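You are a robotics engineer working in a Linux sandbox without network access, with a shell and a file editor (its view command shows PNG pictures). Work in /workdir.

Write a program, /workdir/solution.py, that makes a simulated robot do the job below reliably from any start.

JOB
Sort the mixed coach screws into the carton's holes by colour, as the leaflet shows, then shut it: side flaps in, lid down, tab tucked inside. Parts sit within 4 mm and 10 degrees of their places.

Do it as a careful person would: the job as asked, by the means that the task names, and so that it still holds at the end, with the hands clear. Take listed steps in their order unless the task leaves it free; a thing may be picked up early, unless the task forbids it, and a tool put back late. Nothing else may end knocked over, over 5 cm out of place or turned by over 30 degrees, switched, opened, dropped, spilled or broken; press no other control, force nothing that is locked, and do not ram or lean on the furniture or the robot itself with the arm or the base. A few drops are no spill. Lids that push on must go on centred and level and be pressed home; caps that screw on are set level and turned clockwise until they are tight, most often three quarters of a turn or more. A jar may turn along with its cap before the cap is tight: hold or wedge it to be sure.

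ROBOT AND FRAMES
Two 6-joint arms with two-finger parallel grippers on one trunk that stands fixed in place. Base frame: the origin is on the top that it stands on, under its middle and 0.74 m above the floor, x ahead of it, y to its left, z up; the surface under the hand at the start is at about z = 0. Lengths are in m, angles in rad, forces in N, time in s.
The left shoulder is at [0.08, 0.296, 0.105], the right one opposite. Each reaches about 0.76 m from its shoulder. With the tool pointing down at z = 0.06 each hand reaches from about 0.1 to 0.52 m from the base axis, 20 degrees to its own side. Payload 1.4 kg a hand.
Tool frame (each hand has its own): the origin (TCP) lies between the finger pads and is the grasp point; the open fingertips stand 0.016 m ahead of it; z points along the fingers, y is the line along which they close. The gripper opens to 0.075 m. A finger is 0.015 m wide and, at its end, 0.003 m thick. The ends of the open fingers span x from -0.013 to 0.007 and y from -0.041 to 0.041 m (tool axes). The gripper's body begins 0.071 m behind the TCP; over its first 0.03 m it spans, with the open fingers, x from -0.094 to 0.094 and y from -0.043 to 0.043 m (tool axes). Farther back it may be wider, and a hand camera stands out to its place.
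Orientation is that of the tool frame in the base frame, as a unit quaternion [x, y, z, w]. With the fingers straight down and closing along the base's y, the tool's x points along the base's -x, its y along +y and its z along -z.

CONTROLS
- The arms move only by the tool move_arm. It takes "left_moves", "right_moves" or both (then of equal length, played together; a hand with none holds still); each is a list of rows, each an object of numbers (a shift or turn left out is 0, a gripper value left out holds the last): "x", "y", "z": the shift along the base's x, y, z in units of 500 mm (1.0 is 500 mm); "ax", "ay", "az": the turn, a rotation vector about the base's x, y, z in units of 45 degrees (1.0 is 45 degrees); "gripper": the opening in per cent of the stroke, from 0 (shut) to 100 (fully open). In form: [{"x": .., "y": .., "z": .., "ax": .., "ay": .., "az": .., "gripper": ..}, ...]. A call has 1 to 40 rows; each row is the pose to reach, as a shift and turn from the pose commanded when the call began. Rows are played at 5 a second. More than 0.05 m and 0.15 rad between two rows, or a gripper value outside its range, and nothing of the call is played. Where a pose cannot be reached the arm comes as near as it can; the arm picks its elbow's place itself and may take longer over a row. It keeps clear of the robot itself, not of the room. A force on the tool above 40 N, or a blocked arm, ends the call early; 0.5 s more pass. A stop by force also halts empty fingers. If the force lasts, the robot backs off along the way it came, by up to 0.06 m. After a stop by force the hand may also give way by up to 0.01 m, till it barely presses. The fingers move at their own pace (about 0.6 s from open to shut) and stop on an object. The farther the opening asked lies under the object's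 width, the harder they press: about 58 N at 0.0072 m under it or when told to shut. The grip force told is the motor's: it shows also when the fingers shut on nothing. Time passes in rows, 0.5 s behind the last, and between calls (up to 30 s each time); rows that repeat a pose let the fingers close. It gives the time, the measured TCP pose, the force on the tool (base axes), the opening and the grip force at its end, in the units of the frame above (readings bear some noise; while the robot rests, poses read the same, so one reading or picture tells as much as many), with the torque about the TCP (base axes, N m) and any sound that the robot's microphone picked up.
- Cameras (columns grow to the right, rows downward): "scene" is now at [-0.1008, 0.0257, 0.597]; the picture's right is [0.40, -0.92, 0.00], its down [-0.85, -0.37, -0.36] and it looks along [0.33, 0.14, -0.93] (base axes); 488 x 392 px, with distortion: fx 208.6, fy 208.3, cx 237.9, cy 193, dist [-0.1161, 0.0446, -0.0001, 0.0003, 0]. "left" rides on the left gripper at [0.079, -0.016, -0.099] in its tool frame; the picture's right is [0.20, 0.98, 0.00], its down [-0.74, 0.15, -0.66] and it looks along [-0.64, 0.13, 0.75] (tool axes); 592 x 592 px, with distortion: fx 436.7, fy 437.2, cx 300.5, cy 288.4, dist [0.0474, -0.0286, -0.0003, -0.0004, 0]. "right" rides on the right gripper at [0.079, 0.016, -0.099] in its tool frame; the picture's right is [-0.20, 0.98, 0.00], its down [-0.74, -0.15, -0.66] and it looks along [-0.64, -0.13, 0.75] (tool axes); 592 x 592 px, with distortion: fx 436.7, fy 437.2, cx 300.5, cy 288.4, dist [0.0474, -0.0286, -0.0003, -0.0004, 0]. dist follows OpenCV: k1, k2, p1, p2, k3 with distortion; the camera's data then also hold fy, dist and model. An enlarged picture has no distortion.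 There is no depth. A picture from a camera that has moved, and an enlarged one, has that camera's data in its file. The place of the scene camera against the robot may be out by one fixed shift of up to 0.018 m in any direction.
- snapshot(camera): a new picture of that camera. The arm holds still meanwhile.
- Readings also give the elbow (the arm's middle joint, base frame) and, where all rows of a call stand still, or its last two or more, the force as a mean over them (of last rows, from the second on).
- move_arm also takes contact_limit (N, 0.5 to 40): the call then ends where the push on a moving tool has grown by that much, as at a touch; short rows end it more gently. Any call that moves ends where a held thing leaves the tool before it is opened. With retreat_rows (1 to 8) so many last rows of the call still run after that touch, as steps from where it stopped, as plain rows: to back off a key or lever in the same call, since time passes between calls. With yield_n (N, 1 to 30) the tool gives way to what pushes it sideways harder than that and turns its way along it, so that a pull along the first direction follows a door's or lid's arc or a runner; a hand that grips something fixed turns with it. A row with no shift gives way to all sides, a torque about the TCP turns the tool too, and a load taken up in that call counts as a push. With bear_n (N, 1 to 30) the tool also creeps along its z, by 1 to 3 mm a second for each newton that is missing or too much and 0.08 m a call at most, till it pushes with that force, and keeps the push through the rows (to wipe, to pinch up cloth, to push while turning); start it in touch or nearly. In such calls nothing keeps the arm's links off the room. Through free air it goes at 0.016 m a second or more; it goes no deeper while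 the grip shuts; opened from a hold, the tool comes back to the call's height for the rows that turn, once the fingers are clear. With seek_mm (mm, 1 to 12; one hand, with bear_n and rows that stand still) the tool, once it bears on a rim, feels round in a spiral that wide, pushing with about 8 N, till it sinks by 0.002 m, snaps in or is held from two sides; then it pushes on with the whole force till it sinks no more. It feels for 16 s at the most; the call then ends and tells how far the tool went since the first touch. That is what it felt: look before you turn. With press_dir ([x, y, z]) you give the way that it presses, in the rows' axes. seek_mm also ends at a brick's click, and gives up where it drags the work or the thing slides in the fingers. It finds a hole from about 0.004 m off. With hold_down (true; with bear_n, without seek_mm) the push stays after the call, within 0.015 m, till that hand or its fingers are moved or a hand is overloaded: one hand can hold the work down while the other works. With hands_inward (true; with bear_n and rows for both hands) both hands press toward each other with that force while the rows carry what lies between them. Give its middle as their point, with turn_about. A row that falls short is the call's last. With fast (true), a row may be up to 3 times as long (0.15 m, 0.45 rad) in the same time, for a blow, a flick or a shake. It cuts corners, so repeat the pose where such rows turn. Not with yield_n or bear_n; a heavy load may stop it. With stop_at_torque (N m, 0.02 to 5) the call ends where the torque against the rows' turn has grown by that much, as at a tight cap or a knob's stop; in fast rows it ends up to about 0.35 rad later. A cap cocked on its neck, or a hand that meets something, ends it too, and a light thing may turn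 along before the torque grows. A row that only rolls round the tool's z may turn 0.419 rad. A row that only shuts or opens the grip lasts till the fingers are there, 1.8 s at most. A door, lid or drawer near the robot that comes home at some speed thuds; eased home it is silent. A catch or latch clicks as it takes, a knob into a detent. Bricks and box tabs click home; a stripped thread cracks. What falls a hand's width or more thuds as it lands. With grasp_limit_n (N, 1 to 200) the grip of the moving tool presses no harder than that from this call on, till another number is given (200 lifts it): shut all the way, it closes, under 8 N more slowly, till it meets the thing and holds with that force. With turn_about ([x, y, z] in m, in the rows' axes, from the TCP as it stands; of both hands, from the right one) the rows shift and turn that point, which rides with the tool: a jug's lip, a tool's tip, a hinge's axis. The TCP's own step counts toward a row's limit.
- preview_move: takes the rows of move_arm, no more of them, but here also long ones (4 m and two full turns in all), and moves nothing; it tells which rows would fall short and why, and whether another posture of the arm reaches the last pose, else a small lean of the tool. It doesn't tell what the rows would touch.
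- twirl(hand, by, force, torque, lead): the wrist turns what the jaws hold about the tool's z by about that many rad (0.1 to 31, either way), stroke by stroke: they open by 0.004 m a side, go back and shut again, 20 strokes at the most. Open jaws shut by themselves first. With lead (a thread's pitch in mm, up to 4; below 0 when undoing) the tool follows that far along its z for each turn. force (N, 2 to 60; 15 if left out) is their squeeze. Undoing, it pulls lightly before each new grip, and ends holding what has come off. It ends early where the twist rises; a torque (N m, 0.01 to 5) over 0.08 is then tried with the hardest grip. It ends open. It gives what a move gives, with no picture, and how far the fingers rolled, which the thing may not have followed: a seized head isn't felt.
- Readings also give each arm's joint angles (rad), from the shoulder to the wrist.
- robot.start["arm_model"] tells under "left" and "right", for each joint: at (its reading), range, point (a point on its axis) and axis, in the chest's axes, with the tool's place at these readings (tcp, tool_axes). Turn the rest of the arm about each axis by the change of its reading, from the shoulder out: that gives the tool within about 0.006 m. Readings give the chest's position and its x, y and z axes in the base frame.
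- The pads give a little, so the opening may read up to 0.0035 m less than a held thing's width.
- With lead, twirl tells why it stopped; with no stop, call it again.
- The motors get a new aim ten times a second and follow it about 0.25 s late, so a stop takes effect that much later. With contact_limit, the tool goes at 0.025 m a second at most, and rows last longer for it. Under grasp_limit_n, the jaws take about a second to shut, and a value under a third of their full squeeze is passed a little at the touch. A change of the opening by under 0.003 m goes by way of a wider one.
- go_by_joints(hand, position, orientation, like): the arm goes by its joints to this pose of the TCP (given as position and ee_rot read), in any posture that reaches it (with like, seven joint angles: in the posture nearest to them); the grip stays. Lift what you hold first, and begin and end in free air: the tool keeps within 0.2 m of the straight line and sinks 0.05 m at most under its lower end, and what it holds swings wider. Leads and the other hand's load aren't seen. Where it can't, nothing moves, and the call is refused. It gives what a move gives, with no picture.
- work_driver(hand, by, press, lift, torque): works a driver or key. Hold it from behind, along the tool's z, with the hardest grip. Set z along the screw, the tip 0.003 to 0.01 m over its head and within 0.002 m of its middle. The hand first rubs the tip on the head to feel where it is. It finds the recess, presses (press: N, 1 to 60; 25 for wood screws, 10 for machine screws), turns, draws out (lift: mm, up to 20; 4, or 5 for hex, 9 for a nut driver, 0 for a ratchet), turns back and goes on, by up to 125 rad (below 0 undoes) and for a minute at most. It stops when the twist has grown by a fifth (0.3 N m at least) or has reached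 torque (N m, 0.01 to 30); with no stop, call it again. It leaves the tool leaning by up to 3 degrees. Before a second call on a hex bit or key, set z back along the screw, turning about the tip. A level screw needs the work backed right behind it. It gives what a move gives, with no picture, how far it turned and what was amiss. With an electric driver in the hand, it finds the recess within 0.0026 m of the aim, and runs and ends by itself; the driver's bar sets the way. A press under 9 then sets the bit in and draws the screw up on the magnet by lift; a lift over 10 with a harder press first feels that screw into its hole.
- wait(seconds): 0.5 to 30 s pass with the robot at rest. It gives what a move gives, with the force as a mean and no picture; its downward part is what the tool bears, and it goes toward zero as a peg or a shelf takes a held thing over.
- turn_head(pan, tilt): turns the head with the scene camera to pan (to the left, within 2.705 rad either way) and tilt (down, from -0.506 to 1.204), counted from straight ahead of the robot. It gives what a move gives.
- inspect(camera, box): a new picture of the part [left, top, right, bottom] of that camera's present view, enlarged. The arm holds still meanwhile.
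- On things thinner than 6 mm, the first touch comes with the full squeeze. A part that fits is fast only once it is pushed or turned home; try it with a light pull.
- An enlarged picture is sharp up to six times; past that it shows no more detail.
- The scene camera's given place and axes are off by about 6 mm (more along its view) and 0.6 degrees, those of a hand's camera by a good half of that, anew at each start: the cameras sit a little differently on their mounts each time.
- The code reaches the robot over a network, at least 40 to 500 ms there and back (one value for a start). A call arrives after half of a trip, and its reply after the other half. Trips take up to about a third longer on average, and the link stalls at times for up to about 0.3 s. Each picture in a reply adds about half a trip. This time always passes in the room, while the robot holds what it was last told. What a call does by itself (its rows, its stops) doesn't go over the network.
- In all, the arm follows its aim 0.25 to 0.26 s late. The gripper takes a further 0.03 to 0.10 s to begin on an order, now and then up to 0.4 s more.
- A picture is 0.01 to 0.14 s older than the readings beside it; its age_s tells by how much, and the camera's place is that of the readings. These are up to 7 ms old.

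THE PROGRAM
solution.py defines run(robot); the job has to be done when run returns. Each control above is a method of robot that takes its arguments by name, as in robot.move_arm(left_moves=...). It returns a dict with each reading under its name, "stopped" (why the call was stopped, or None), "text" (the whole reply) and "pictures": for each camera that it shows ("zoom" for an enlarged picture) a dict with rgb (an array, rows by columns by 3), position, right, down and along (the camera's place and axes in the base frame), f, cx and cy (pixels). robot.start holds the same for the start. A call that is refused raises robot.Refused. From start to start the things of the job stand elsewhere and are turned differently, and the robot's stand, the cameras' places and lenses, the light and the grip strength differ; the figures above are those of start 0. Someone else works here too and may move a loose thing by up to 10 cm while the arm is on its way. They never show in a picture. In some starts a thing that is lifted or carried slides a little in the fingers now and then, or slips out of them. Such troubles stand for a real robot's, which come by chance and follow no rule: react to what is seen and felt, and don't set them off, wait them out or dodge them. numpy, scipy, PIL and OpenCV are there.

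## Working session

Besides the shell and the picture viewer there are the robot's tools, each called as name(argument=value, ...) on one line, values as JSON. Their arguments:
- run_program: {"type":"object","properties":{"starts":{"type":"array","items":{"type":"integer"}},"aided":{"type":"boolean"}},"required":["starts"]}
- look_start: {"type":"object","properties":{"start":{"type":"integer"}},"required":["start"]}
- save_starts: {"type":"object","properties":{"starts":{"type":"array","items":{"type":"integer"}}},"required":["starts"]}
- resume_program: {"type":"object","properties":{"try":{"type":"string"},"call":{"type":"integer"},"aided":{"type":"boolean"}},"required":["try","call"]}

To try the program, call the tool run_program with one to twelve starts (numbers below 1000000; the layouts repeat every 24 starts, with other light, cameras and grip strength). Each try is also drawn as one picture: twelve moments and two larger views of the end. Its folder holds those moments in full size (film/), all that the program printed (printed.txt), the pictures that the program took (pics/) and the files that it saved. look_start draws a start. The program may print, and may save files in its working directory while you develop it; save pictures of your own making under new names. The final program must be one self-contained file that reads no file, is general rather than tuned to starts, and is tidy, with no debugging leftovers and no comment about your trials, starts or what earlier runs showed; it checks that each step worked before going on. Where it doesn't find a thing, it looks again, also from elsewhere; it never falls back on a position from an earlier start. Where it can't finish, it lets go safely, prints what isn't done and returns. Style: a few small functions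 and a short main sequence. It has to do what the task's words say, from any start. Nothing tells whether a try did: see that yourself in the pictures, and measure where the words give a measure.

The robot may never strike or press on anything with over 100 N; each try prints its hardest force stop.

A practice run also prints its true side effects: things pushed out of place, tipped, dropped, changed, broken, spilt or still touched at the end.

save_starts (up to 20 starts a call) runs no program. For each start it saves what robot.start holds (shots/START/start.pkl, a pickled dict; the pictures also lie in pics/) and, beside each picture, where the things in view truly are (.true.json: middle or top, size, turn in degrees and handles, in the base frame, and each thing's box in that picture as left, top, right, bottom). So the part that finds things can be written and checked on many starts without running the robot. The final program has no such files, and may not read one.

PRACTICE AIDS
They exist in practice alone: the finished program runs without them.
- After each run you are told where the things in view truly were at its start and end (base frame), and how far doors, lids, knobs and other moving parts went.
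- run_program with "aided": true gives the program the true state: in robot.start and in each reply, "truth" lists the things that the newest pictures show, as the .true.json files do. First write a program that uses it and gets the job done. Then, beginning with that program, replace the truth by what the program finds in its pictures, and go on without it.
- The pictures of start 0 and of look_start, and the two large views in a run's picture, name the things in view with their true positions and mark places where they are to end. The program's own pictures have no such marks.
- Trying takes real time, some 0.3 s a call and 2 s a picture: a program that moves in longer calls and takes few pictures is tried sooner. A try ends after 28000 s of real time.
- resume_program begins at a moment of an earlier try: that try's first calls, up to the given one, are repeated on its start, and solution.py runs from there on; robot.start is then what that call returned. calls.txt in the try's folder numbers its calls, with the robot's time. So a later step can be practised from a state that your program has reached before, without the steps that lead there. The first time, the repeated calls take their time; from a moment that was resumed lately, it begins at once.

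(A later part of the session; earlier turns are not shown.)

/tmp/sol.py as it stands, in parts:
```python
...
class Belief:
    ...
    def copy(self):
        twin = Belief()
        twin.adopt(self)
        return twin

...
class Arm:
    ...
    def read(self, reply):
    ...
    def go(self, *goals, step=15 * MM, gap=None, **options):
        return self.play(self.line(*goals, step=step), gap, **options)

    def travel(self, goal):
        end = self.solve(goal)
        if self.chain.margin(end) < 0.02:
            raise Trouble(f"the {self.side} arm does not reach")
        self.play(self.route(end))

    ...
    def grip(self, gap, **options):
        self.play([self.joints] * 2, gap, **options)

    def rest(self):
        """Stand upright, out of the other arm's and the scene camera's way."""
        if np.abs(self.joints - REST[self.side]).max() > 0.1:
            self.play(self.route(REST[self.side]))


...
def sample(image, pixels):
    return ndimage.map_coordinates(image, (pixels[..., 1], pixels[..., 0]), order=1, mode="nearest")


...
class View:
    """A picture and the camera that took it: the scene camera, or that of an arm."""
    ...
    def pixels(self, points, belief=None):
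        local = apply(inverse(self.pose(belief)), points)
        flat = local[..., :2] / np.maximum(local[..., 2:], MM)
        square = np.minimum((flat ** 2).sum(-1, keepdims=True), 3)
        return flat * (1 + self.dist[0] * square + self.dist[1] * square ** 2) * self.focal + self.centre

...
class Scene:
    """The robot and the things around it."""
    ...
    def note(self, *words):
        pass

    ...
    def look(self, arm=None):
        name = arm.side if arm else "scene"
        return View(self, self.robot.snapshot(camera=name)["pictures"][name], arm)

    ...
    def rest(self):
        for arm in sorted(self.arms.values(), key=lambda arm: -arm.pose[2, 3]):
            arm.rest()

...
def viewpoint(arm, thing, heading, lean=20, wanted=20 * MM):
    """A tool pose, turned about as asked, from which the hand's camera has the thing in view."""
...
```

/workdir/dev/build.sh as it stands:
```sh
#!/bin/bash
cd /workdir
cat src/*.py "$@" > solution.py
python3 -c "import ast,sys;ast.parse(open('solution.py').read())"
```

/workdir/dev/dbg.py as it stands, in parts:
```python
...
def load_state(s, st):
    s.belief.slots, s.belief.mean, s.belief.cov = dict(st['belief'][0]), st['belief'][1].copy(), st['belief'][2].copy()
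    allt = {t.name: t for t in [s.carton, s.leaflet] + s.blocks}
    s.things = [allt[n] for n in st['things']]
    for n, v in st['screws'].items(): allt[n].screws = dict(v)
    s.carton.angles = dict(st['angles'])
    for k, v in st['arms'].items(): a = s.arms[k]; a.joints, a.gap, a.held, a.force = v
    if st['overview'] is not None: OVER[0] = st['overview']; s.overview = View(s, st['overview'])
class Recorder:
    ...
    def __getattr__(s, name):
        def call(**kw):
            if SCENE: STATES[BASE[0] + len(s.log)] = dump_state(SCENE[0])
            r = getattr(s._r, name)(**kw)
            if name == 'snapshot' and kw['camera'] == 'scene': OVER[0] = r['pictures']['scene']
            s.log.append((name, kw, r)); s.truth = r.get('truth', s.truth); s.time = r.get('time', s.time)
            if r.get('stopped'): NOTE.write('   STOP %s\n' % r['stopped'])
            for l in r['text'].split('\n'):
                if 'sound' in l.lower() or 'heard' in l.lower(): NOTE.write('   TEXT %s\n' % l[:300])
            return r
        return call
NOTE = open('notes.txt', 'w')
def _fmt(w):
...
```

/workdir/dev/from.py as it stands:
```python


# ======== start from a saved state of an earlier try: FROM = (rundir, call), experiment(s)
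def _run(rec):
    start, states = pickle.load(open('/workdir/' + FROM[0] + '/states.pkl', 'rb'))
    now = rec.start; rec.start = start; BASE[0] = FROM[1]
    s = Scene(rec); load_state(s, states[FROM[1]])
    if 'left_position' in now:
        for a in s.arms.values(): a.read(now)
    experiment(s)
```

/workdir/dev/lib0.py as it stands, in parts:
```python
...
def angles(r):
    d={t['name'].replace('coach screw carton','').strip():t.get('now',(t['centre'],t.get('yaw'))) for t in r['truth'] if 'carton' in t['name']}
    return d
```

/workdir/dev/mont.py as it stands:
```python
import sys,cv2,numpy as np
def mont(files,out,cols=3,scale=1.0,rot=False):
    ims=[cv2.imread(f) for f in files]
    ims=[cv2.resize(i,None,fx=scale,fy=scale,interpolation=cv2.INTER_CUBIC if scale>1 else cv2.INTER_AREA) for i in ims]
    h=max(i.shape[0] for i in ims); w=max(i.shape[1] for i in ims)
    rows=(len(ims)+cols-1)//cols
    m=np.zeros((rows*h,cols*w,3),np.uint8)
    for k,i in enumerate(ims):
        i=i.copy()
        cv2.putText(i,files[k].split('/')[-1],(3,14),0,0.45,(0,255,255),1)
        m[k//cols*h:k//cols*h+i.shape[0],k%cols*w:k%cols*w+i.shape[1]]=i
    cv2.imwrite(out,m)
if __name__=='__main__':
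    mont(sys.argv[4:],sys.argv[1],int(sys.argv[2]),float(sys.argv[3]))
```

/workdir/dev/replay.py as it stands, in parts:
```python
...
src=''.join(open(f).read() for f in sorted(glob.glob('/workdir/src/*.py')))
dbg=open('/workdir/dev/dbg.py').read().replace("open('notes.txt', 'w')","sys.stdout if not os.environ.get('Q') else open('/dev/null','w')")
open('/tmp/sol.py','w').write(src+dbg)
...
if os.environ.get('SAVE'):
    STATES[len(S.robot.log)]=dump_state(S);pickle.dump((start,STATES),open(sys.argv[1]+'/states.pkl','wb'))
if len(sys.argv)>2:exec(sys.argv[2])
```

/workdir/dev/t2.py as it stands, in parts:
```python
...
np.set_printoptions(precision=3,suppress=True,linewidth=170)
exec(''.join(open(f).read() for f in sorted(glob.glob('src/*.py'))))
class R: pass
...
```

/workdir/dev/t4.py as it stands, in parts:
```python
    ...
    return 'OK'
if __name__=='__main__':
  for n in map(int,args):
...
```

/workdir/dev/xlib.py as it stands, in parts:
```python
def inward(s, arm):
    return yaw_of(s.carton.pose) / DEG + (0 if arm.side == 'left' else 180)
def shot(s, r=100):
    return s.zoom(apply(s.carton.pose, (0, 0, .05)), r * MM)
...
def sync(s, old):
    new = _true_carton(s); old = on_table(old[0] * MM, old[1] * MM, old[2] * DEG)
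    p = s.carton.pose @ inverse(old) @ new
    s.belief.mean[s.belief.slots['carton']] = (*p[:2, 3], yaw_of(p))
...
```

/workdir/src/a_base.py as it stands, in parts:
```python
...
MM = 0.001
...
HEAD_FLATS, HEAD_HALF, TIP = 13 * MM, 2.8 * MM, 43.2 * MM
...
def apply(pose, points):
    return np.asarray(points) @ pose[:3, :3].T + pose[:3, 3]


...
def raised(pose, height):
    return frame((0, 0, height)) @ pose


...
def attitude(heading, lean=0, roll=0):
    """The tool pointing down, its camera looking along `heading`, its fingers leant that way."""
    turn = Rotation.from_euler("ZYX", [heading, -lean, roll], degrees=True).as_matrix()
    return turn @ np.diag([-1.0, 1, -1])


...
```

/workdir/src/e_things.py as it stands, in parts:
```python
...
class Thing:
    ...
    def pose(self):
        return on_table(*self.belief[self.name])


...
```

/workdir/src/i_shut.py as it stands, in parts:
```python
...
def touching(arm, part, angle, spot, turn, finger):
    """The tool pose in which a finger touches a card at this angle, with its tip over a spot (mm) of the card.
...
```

```bash
cd /workdir; R=$(ls -d runs/* | tail -1); cat $R/notes.txt | cut -c1-220; python3 dev/mont.py dev/v.png 2 0.9 $(ls $R/pics/*.png | tail -4)
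```

```text
#256 t444 a [[-57.23  80.48] [16.17 80.65]] [0.5 1.8 1.4] C[124  10] -72.0 L 14.5 R 14.5 lid 36.0 tab 33.6
#257 t446 a [[-56.73  67.68] [16.67 67.47]] [ 0.4 -0.2  1.5] C[124  10] -72.0 L 7.2 R 7.2 lid 17.4 tab 33.6
   TEXT heard: thud, thud
#259 t447 a [[-50.79  67.11] [15.81 67.24]] [-1.6 -0.8  1. ] C[124  10] -72.0 L 6.5 R 6.5 lid 15.3 tab 20.1
   TEXT heard: thud, thud
#260 t448 a [[-46.98  67.15] [15.32 66.87]] [-1.5 -1.4 -0.7] C[125  10] -72.0 L 5.9 R 5.9 lid 13.3 tab 9.2
   TEXT heard: thud
#261 t450 a [[-43.6   68.73] [14.9  67.98]] [-0.1 -0.2  0.6] C[125  10] -72.0 L 6.0 R 6.0 lid 13.7 tab 1.3
#262 t451 a [[-39.66  69.89] [15.04 69.25]] [-0.8  0.2 -0.3] C[127  11] -72.0 L 6.4 R 6.4 lid 15.0 tab -8.7
#264 t453 a [[-37.65  69.12] [18.25 69.17]] [ 0.4 -0.1  0.2] C[129  12] -71.0 L 6.7 R 6.7 lid 16.0 tab -8.7
#265 t454 a [[-37.55  65.48] [18.25 65.76]] [-0.9  0.3  2.1] C[129  12] -71.0 L 5.2 R 5.2 lid 11.3 tab -9.6
#266 t455 a [[-37.33  62.76] [18.66 63.77]] [-1.4 -1.9  3.3] C[130  12] -71.0 tilt 2 L 3.7 R 3.7 lid 6.4 tab -7.6
#267 t457 a [[-36.52  60.44] [20.07 61.33]] [-1.5 -2.8  5.8] C[131  12] -71.0 tilt 2 L 2.2 R 2.2 lid 1.8 tab -3.8
   TEXT heard: thud, thud
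#268 t458 a [[-38.57  58.87] [17.53 59.47]] [-1.5 -3.2  8.9] C[130  13] -71.0 L 1.5 R 1.5 lid -0.0 tab 5.8
#270 t460 a [[-46.47  58.66] [20.43 59.15]] [ 0.1 -3.3 11.6] C[133  15] -70.0 L 1.5 R 1.5 lid -0.0 tab 5.8
#271 t464 a [[-54.7   70.75] [12.67 68.68]] [-0.2 -0.5 -0.6] C[133  15] -70.0 L 1.5 R 1.5 lid 0.0 tab 5.8
real 52 s cpu 1
```

View /workdir/dev/v.png

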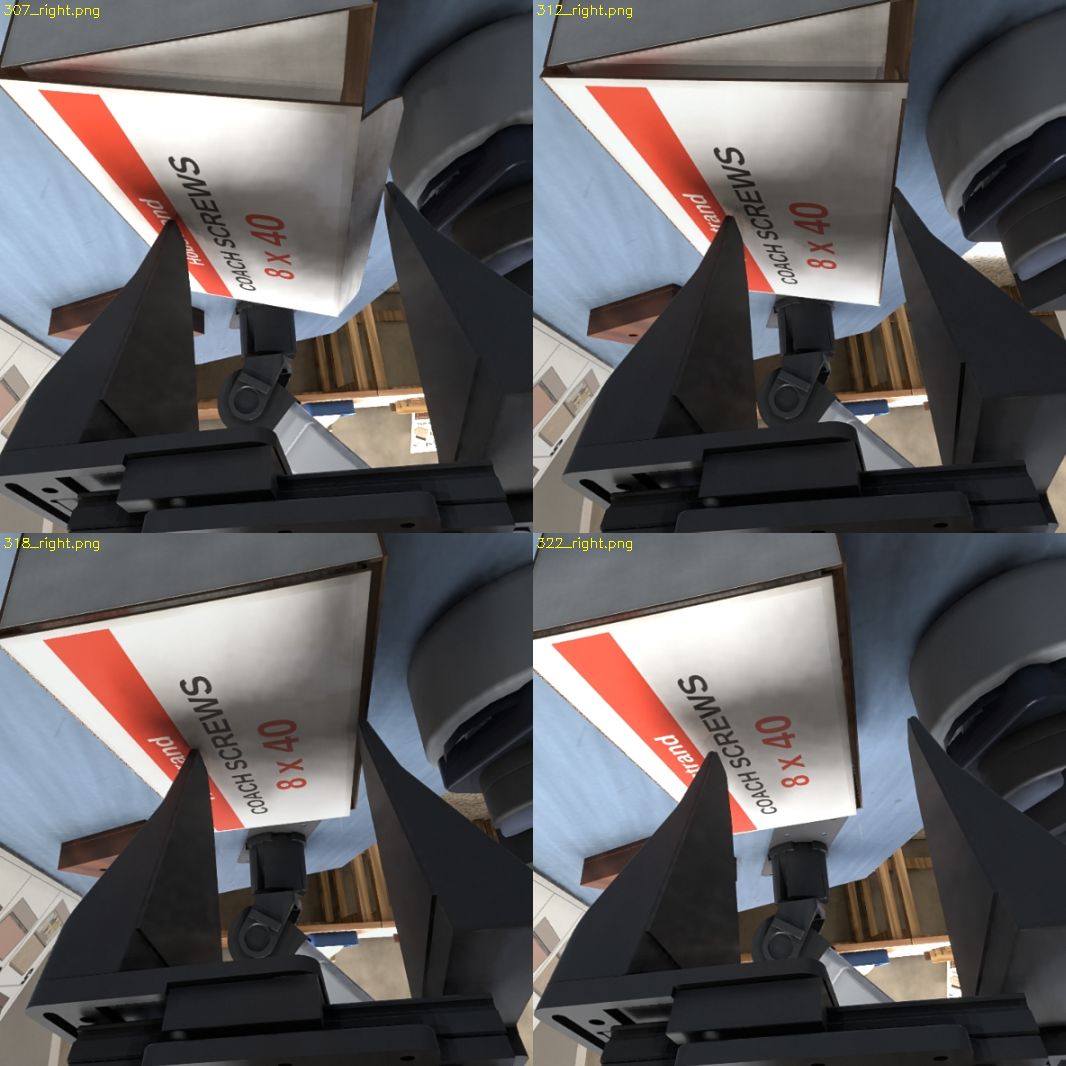

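```bash
cd /workdir
python3 - <<'E'
import pickle
s,l=pickle.load(open('/workdir/runs/028_start1/log.pkl','rb'))
for i in (14,17):print(l[i][0],l[i][1] if l[i][0]!='move_arm' else l[i][1]['right_moves'][-1],'\n',l[i][2]['text'][:900],'\n', [k for k in l[i][2]])
E
```

```text
move_arm {'x': -0.004779930801607657, 'y': -0.0017975283582718493, 'z': -0.01583454265653328, 'ax': -0.012515715671393977, 'ay': 0.016691463132578396, 'az': 0.007715804308738387, 'gripper': 74.66666666666667} 
 time: 458.5
left_position: [0.3157, 0.3798, 0.3816]
left_ee_rot: [-0.112, 0.725, 0.101, 0.672]
left_ft_force: [0.3, -0.1, -0.9]
left_ft_torque: [0.01, 0.0, 0.02]
left_finger_gap: 0.0698
left_finger_force: 0.0
left_joint angles: [-0.304, -0.794, 0.0, 1.95, 0.492, 1.571, 0.003]
left_elbow: [-0.1, 0.2493, 0.2879]
right_position: [0.1234, -0.0016, 0.0813]
right_ee_rot: [0.81, -0.538, -0.189, -0.14]
right_ft_force: [-1.5, -3.2, 8.9]
right_ft_torque: [0.01, -0.22, -0.1]
right_finger_gap: 0.0561
right_finger_force: 2.4
right_joint angles: [1.297, -0.086, 0.0, 2.1, 0.731, 1.3, -0.618]
right_elbow: [0.0601, -0.3035, 0.3689]
right joints allow a turn about the tool's z of: [2.793, -1.396]
chest position: [0.0001, 0.0, 0.1048]
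chest axes: [[1.0, 0.0, 0.0], [0.0, 1.0, 0.0], [0.0, 0.0, 1.0]]
head pan, tilt: [0.3, 1.051]
heard: thud, thud 
 ['stopped', 'text', 'time', 'left_position', 'left_ee_rot', 'left_ft_force', 'left_ft_torque', 'left_finger_gap', 'left_finger_force', 'left_joint angles', 'left_elbow', 'right_position', 'right_ee_rot', 'right_ft_force', 'right_ft_torque', 'right_finger_gap', 'right_finger_force', 'right_joint angles', 'right_elbow', "right joints allow a turn about the tool's z of", 'chest position', 'chest axes', 'head pan, tilt', 'heard', 'truth', 'pictures']
move_arm {'x': -0.0036225605908529745, 'y': -0.008928172162506298, 'z': 0.06198592119378399, 'ax': -0.02098760515079382, 'ay': 0.0026871583754837433, 'az': -0.0006003679349908832, 'gripper': 89.33333333333334} 
 time: 464.0
left_position: [0.3157, 0.3798, 0.3817]
left_ee_rot: [-0.112, 0.725, 0.102, 0.672]
left_ft_force: [-0.2, 0.0, -0.2]
left_ft_torque: [0.04, 0.0, -0.01]
left_finger_gap: 0.0698
left_finger_force: 0.0
left_joint angles: [-0.304, -0.794, 0.0, 1.95, 0.492, 1.571, 0.003]
left_elbow: [-0.1, 0.2493, 0.2879]
right_position: [0.116, -0.01, 0.0916]
right_ee_rot: [0.813, -0.541, -0.184, -0.11]
right_ft_force: [-0.2, -0.5, -0.6]
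right_ft_torque: [0.0, 0.0, 0.02]
right_finger_gap: 0.0674
right_finger_force: 0.0
right_joint angles: [1.309, -0.077, 0.0, 2.039, 0.845, 1.295, -0.613]
right_elbow: [0.0602, -0.2999, 0.3664]
right joints allow a turn about the tool's z of: [2.793, -1.396]
chest position: [0.0001, 0.0, 0.1048]
chest axes: [[1.0, 0.0, 0.0], [0.0, 1.0, 0.0], [0.0, 0.0, 1.0]]
head pan, tilt: [0.3, 1.051] 
 ['stopped', 'text', 'time', 'left_position', 'left_ee_rot', 'left_ft_force', 'left_ft_torque', 'left_finger_gap', 'left_finger_force', 'left_joint angles', 'left_elbow', 'right_position', 'right_ee_rot', 'right_ft_force', 'right_ft_torque', 'right_finger_gap', 'right_finger_force', 'right_joint angles', 'right_elbow', "right joints allow a turn about the tool's z of", 'chest position', 'chest axes', 'head pan, tilt', 'truth', 'pictures']
```

```bash
cd /workdir; cat > dev/x2.py <<'E'
FROM = ('runs/028_start1', 272)
def experiment(s):
    arm = s.arms['right']; sync(s, (124, 10, -72)); s.carton.angles.update(lid=0, tab=5, left=1, right=1)
    arm.go(raised(arm.pose, 40 * MM)); arm.grip(0)
    arm.travel(viewpoint(arm, s.carton, inward(s, arm))); s.look(arm)
    s.robot.wait(seconds=20); s.note('a')
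    way = (0, 78), attitude(inward(s, arm), 20), 0
    p = touching(arm, 'lid', 0, *way)
    arm.travel(raised(p, 20 * MM))
    arm.go(raised(p, -14 * MM), step=2 * MM); s.note('a', arm.force)
    arm.go(raised(p, 50 * MM)); s.note('a', arm.force)
    arm.travel(viewpoint(arm, s.carton, inward(s, arm) - 40)); s.look(arm)
    arm.rest(); shot(s); s.look()
E
dev/build.sh dev/dbg.py dev/from.py dev/xlib.py dev/x2.py
```

```text
(no output)
```

resume_program(try="runs/028_start1", call=272, aided=true)

```text
start 1: the program ran to its end; ended at 503 s after 13 calls; force stops 0; side effects: none; picture: runs/029_start1/film.png
truly, at the start (base frame, m): coach screw carton middle [0.131, 0.016, 0.028], turned -71.0 degrees; yellow coach screw middle [0.171, 0.312, 0.029], turned -53.0 degrees; yellow coach screw middle [0.241, 0.303, 0.029], turned -53.0 degrees; yellow coach screw middle [0.189, -0.247, 0.029], turned -78.0 degrees; yellow coach screw middle [0.227, -0.188, 0.029], turned -78.0 degrees; black coach screw middle [0.202, 0.272, 0.029], turned -53.0 degrees; black coach screw middle [0.238, -0.237, 0.029], turned -78.0 degrees; zinc coach screw middle [0.211, 0.342, 0.029], turned -53.0 degrees; zinc coach screw middle [0.178, -0.199, 0.029], turned -78.0 degrees; leaflet middle [0.428, 0.382, 0.133], turned -88.0 degrees; screw block middle [0.206, 0.307, 0.014], turned -53.0 degrees; screw block middle [0.208, -0.218, 0.014], turned -78.0 degrees; coach screw carton tab middle [0.222, 0.047, 0.132], turned to 36.0 degrees (shut 5.0, open 100.0); coach screw carton lid middle [0.199, 0.039, 0.092], turned to 128.0 degrees (shut 0.0, open 200.0); left coach screw carton flap middle [0.102, 0.097, 0.069], turned to 132.0 degrees (shut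 0.0, open 200.0); right coach screw carton flap middle [0.159, -0.067, 0.068], turned to 138.0 degrees (shut 0.0, open 200.0)
truly, at the end (base frame, m): coach screw carton middle [0.133, 0.015, 0.028], turned -70.0 degrees; leaflet middle [0.428, 0.382, 0.133], turned -88.0 degrees; screw block middle [0.206, 0.307, 0.014], turned -53.0 degrees; screw block middle [0.207, -0.218, 0.014], turned -78.0 degrees
truly, parts that move: coach screw carton tab turns from 5 (shut) to 100 (open) degrees: 36 at the start, -9.6 to 36 on the way, 5.8 at the end; coach screw carton lid turns from 0 (shut) to 200 (open) degrees: 128 at the start, -0 to 128 on the way, 0 at the end; left coach screw carton flap turns from 0 (shut) to 200 (open) degrees: 132 at the start, 1.5 to 132 on the way, 1.5 at the end; right coach screw carton flap turns from 0 (shut) to 200 (open) degrees: 138 at the start, 1.5 to 138 on the way, 1.5 at the end
```

```bash
cd /workdir; R=$(ls -d runs/* | tail -1); cat $R/notes.txt | cut -c1-220; python3 dev/mont.py dev/v.png 3 0.9 $(ls $R/pics/*.png | tail -4 | head -3)
```

```text
#277 t489 a C[133  15] -70.0 L 1.5 R 1.5 lid 0.0 tab 5.8
#279 t495 a [-0.3 -2.3  9.7] C[133  15] -70.0 L 1.5 R 1.5 lid -0.0 tab 5.8
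#280 t496 a [-0.1 -0.2 -0.3] C[133  15] -70.0 L 1.5 R 1.5 lid 0.0 tab 5.8
real 46 s cpu 1
```

View /workdir/dev/v.png

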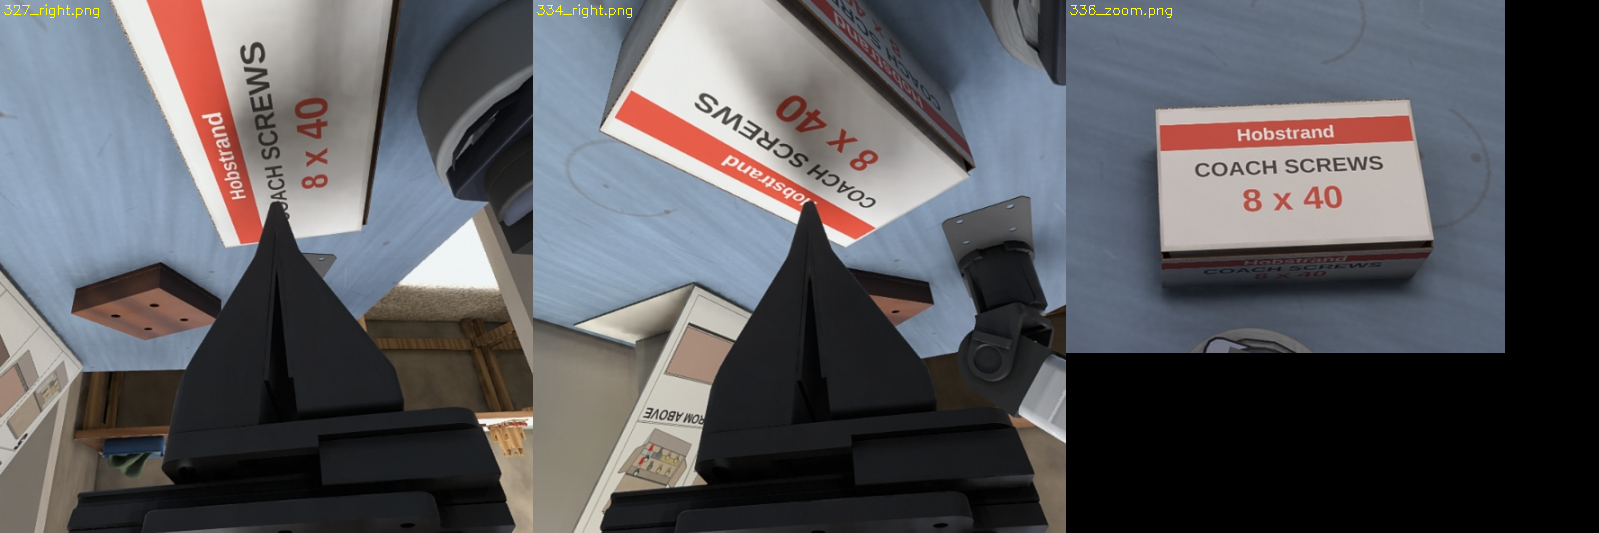

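```bash
cd /workdir; cat > dev/t5.py <<'E'
# rectify the lid from logged pictures
import sys,pickle,glob
import numpy as np
exec(''.join(open(f).read() for f in sorted(glob.glob('src/*.py')))+open('dev/dbg.py').read().replace("open('notes.txt', 'w')","sys.stdout"))
class R:pass
def view_at(run,k):
    start,states=pickle.load(open(run+'/states.pkl','rb'));_,log=pickle.load(open(run+'/log.pkl','rb'))
    base=min(states);r=R();r.start=start;r.truth=[];r.log=[];r.time=0;r._r=r
    s=Scene(r);load_state(s,states[k-1]);name,kw,rep=log[k-1-base];pic=list(rep['pictures'].values())[0]
    return s,View(s,pic,s.arms.get(kw['camera'])),rep
def pics(run):
    start,states=pickle.load(open(run+'/states.pkl','rb'));_,log=pickle.load(open(run+'/log.pkl','rb'))
    return [(min(states)+i+1,e[0],e[1]['camera']) for i,e in enumerate(log) if e[0] in('snapshot','inspect')]
if __name__=='__main__':
    run='runs/029_start1';print(pics(run));out=[]
    for k,_,_ in pics(run)[:3]:
        s,v,_=view_at(run,k)
        g=np.dstack(np.meshgrid(np.arange(-90,90,.25),np.arange(55,-55,-.25),[58.5]))*MM
        px=v.pixels(apply(s.carton.pose,g));im=np.dstack([sample(v.rgb[...,c],px) for c in (2,1,0)]).astype(np.uint8).copy()
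        for x in range(-80,81,10):
            for y in range(-50,51,10):cv2.circle(im,((x+90)*4,(55-y)*4),1,(0,255,0),-1)
        out.append(im)
    cv2.imwrite('dev/v2.png',np.vstack(out[1:]))
E
python3 dev/t5.py
```

```text
[(276, 'snapshot', 'right'), (282, 'snapshot', 'right'), (284, 'inspect', 'scene'), (285, 'snapshot', 'scene')]
```

View /workdir/dev/v2.png

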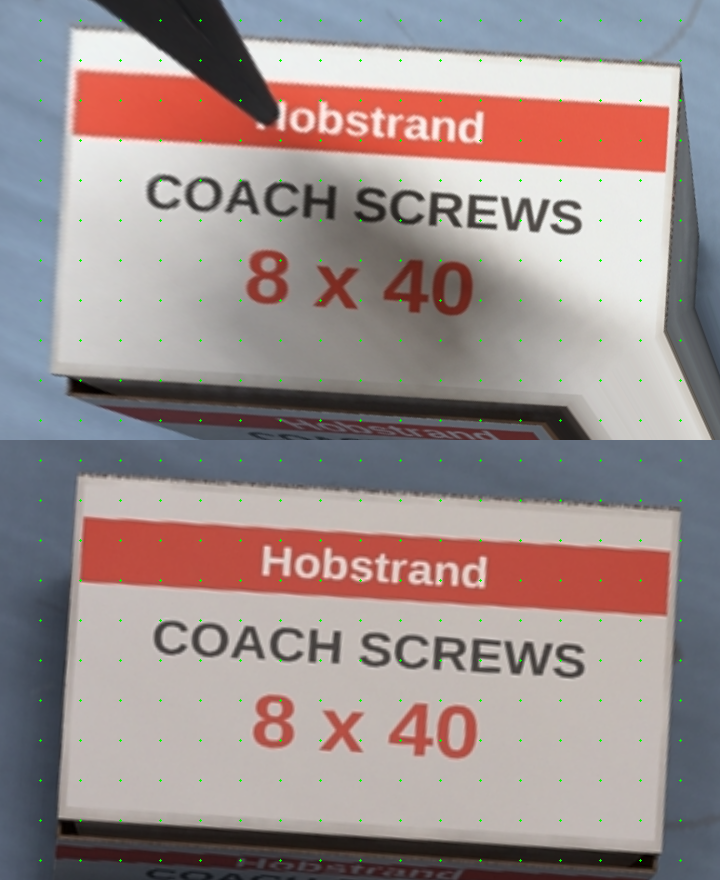

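```bash
cd /workdir
cat > dev/t6.py <<'E'
exec(open('dev/t5.py').read().split("if __name__")[0])
run='runs/017_start1';out=[]
for k in (34,37,81,84,121,124,169,172):
    s,v,_=view_at(run,k);im=v.rgb[...,::-1].astype(np.uint8).copy();P=v.arm.pose@v.arm.held
    px=v.pixels(apply(P,[(0,0,0),(0,0,TIP)]));c=px.mean(0).astype(int)
    im=cv2.resize(im[c[1]-80:c[1]+80,c[0]-60:c[0]+60],None,fx=3,fy=3,interpolation=cv2.INTER_CUBIC)
    for p in px:cv2.circle(im,tuple(((p-c+(60,80))*3+1).astype(int)),2,(0,255,0),-1)
    out.append(im)
cv2.imwrite('dev/v.png',np.vstack([np.hstack(out[:4]),np.hstack(out[4:])]))
E
python3 dev/t6.py
```

```text
(no output)
```

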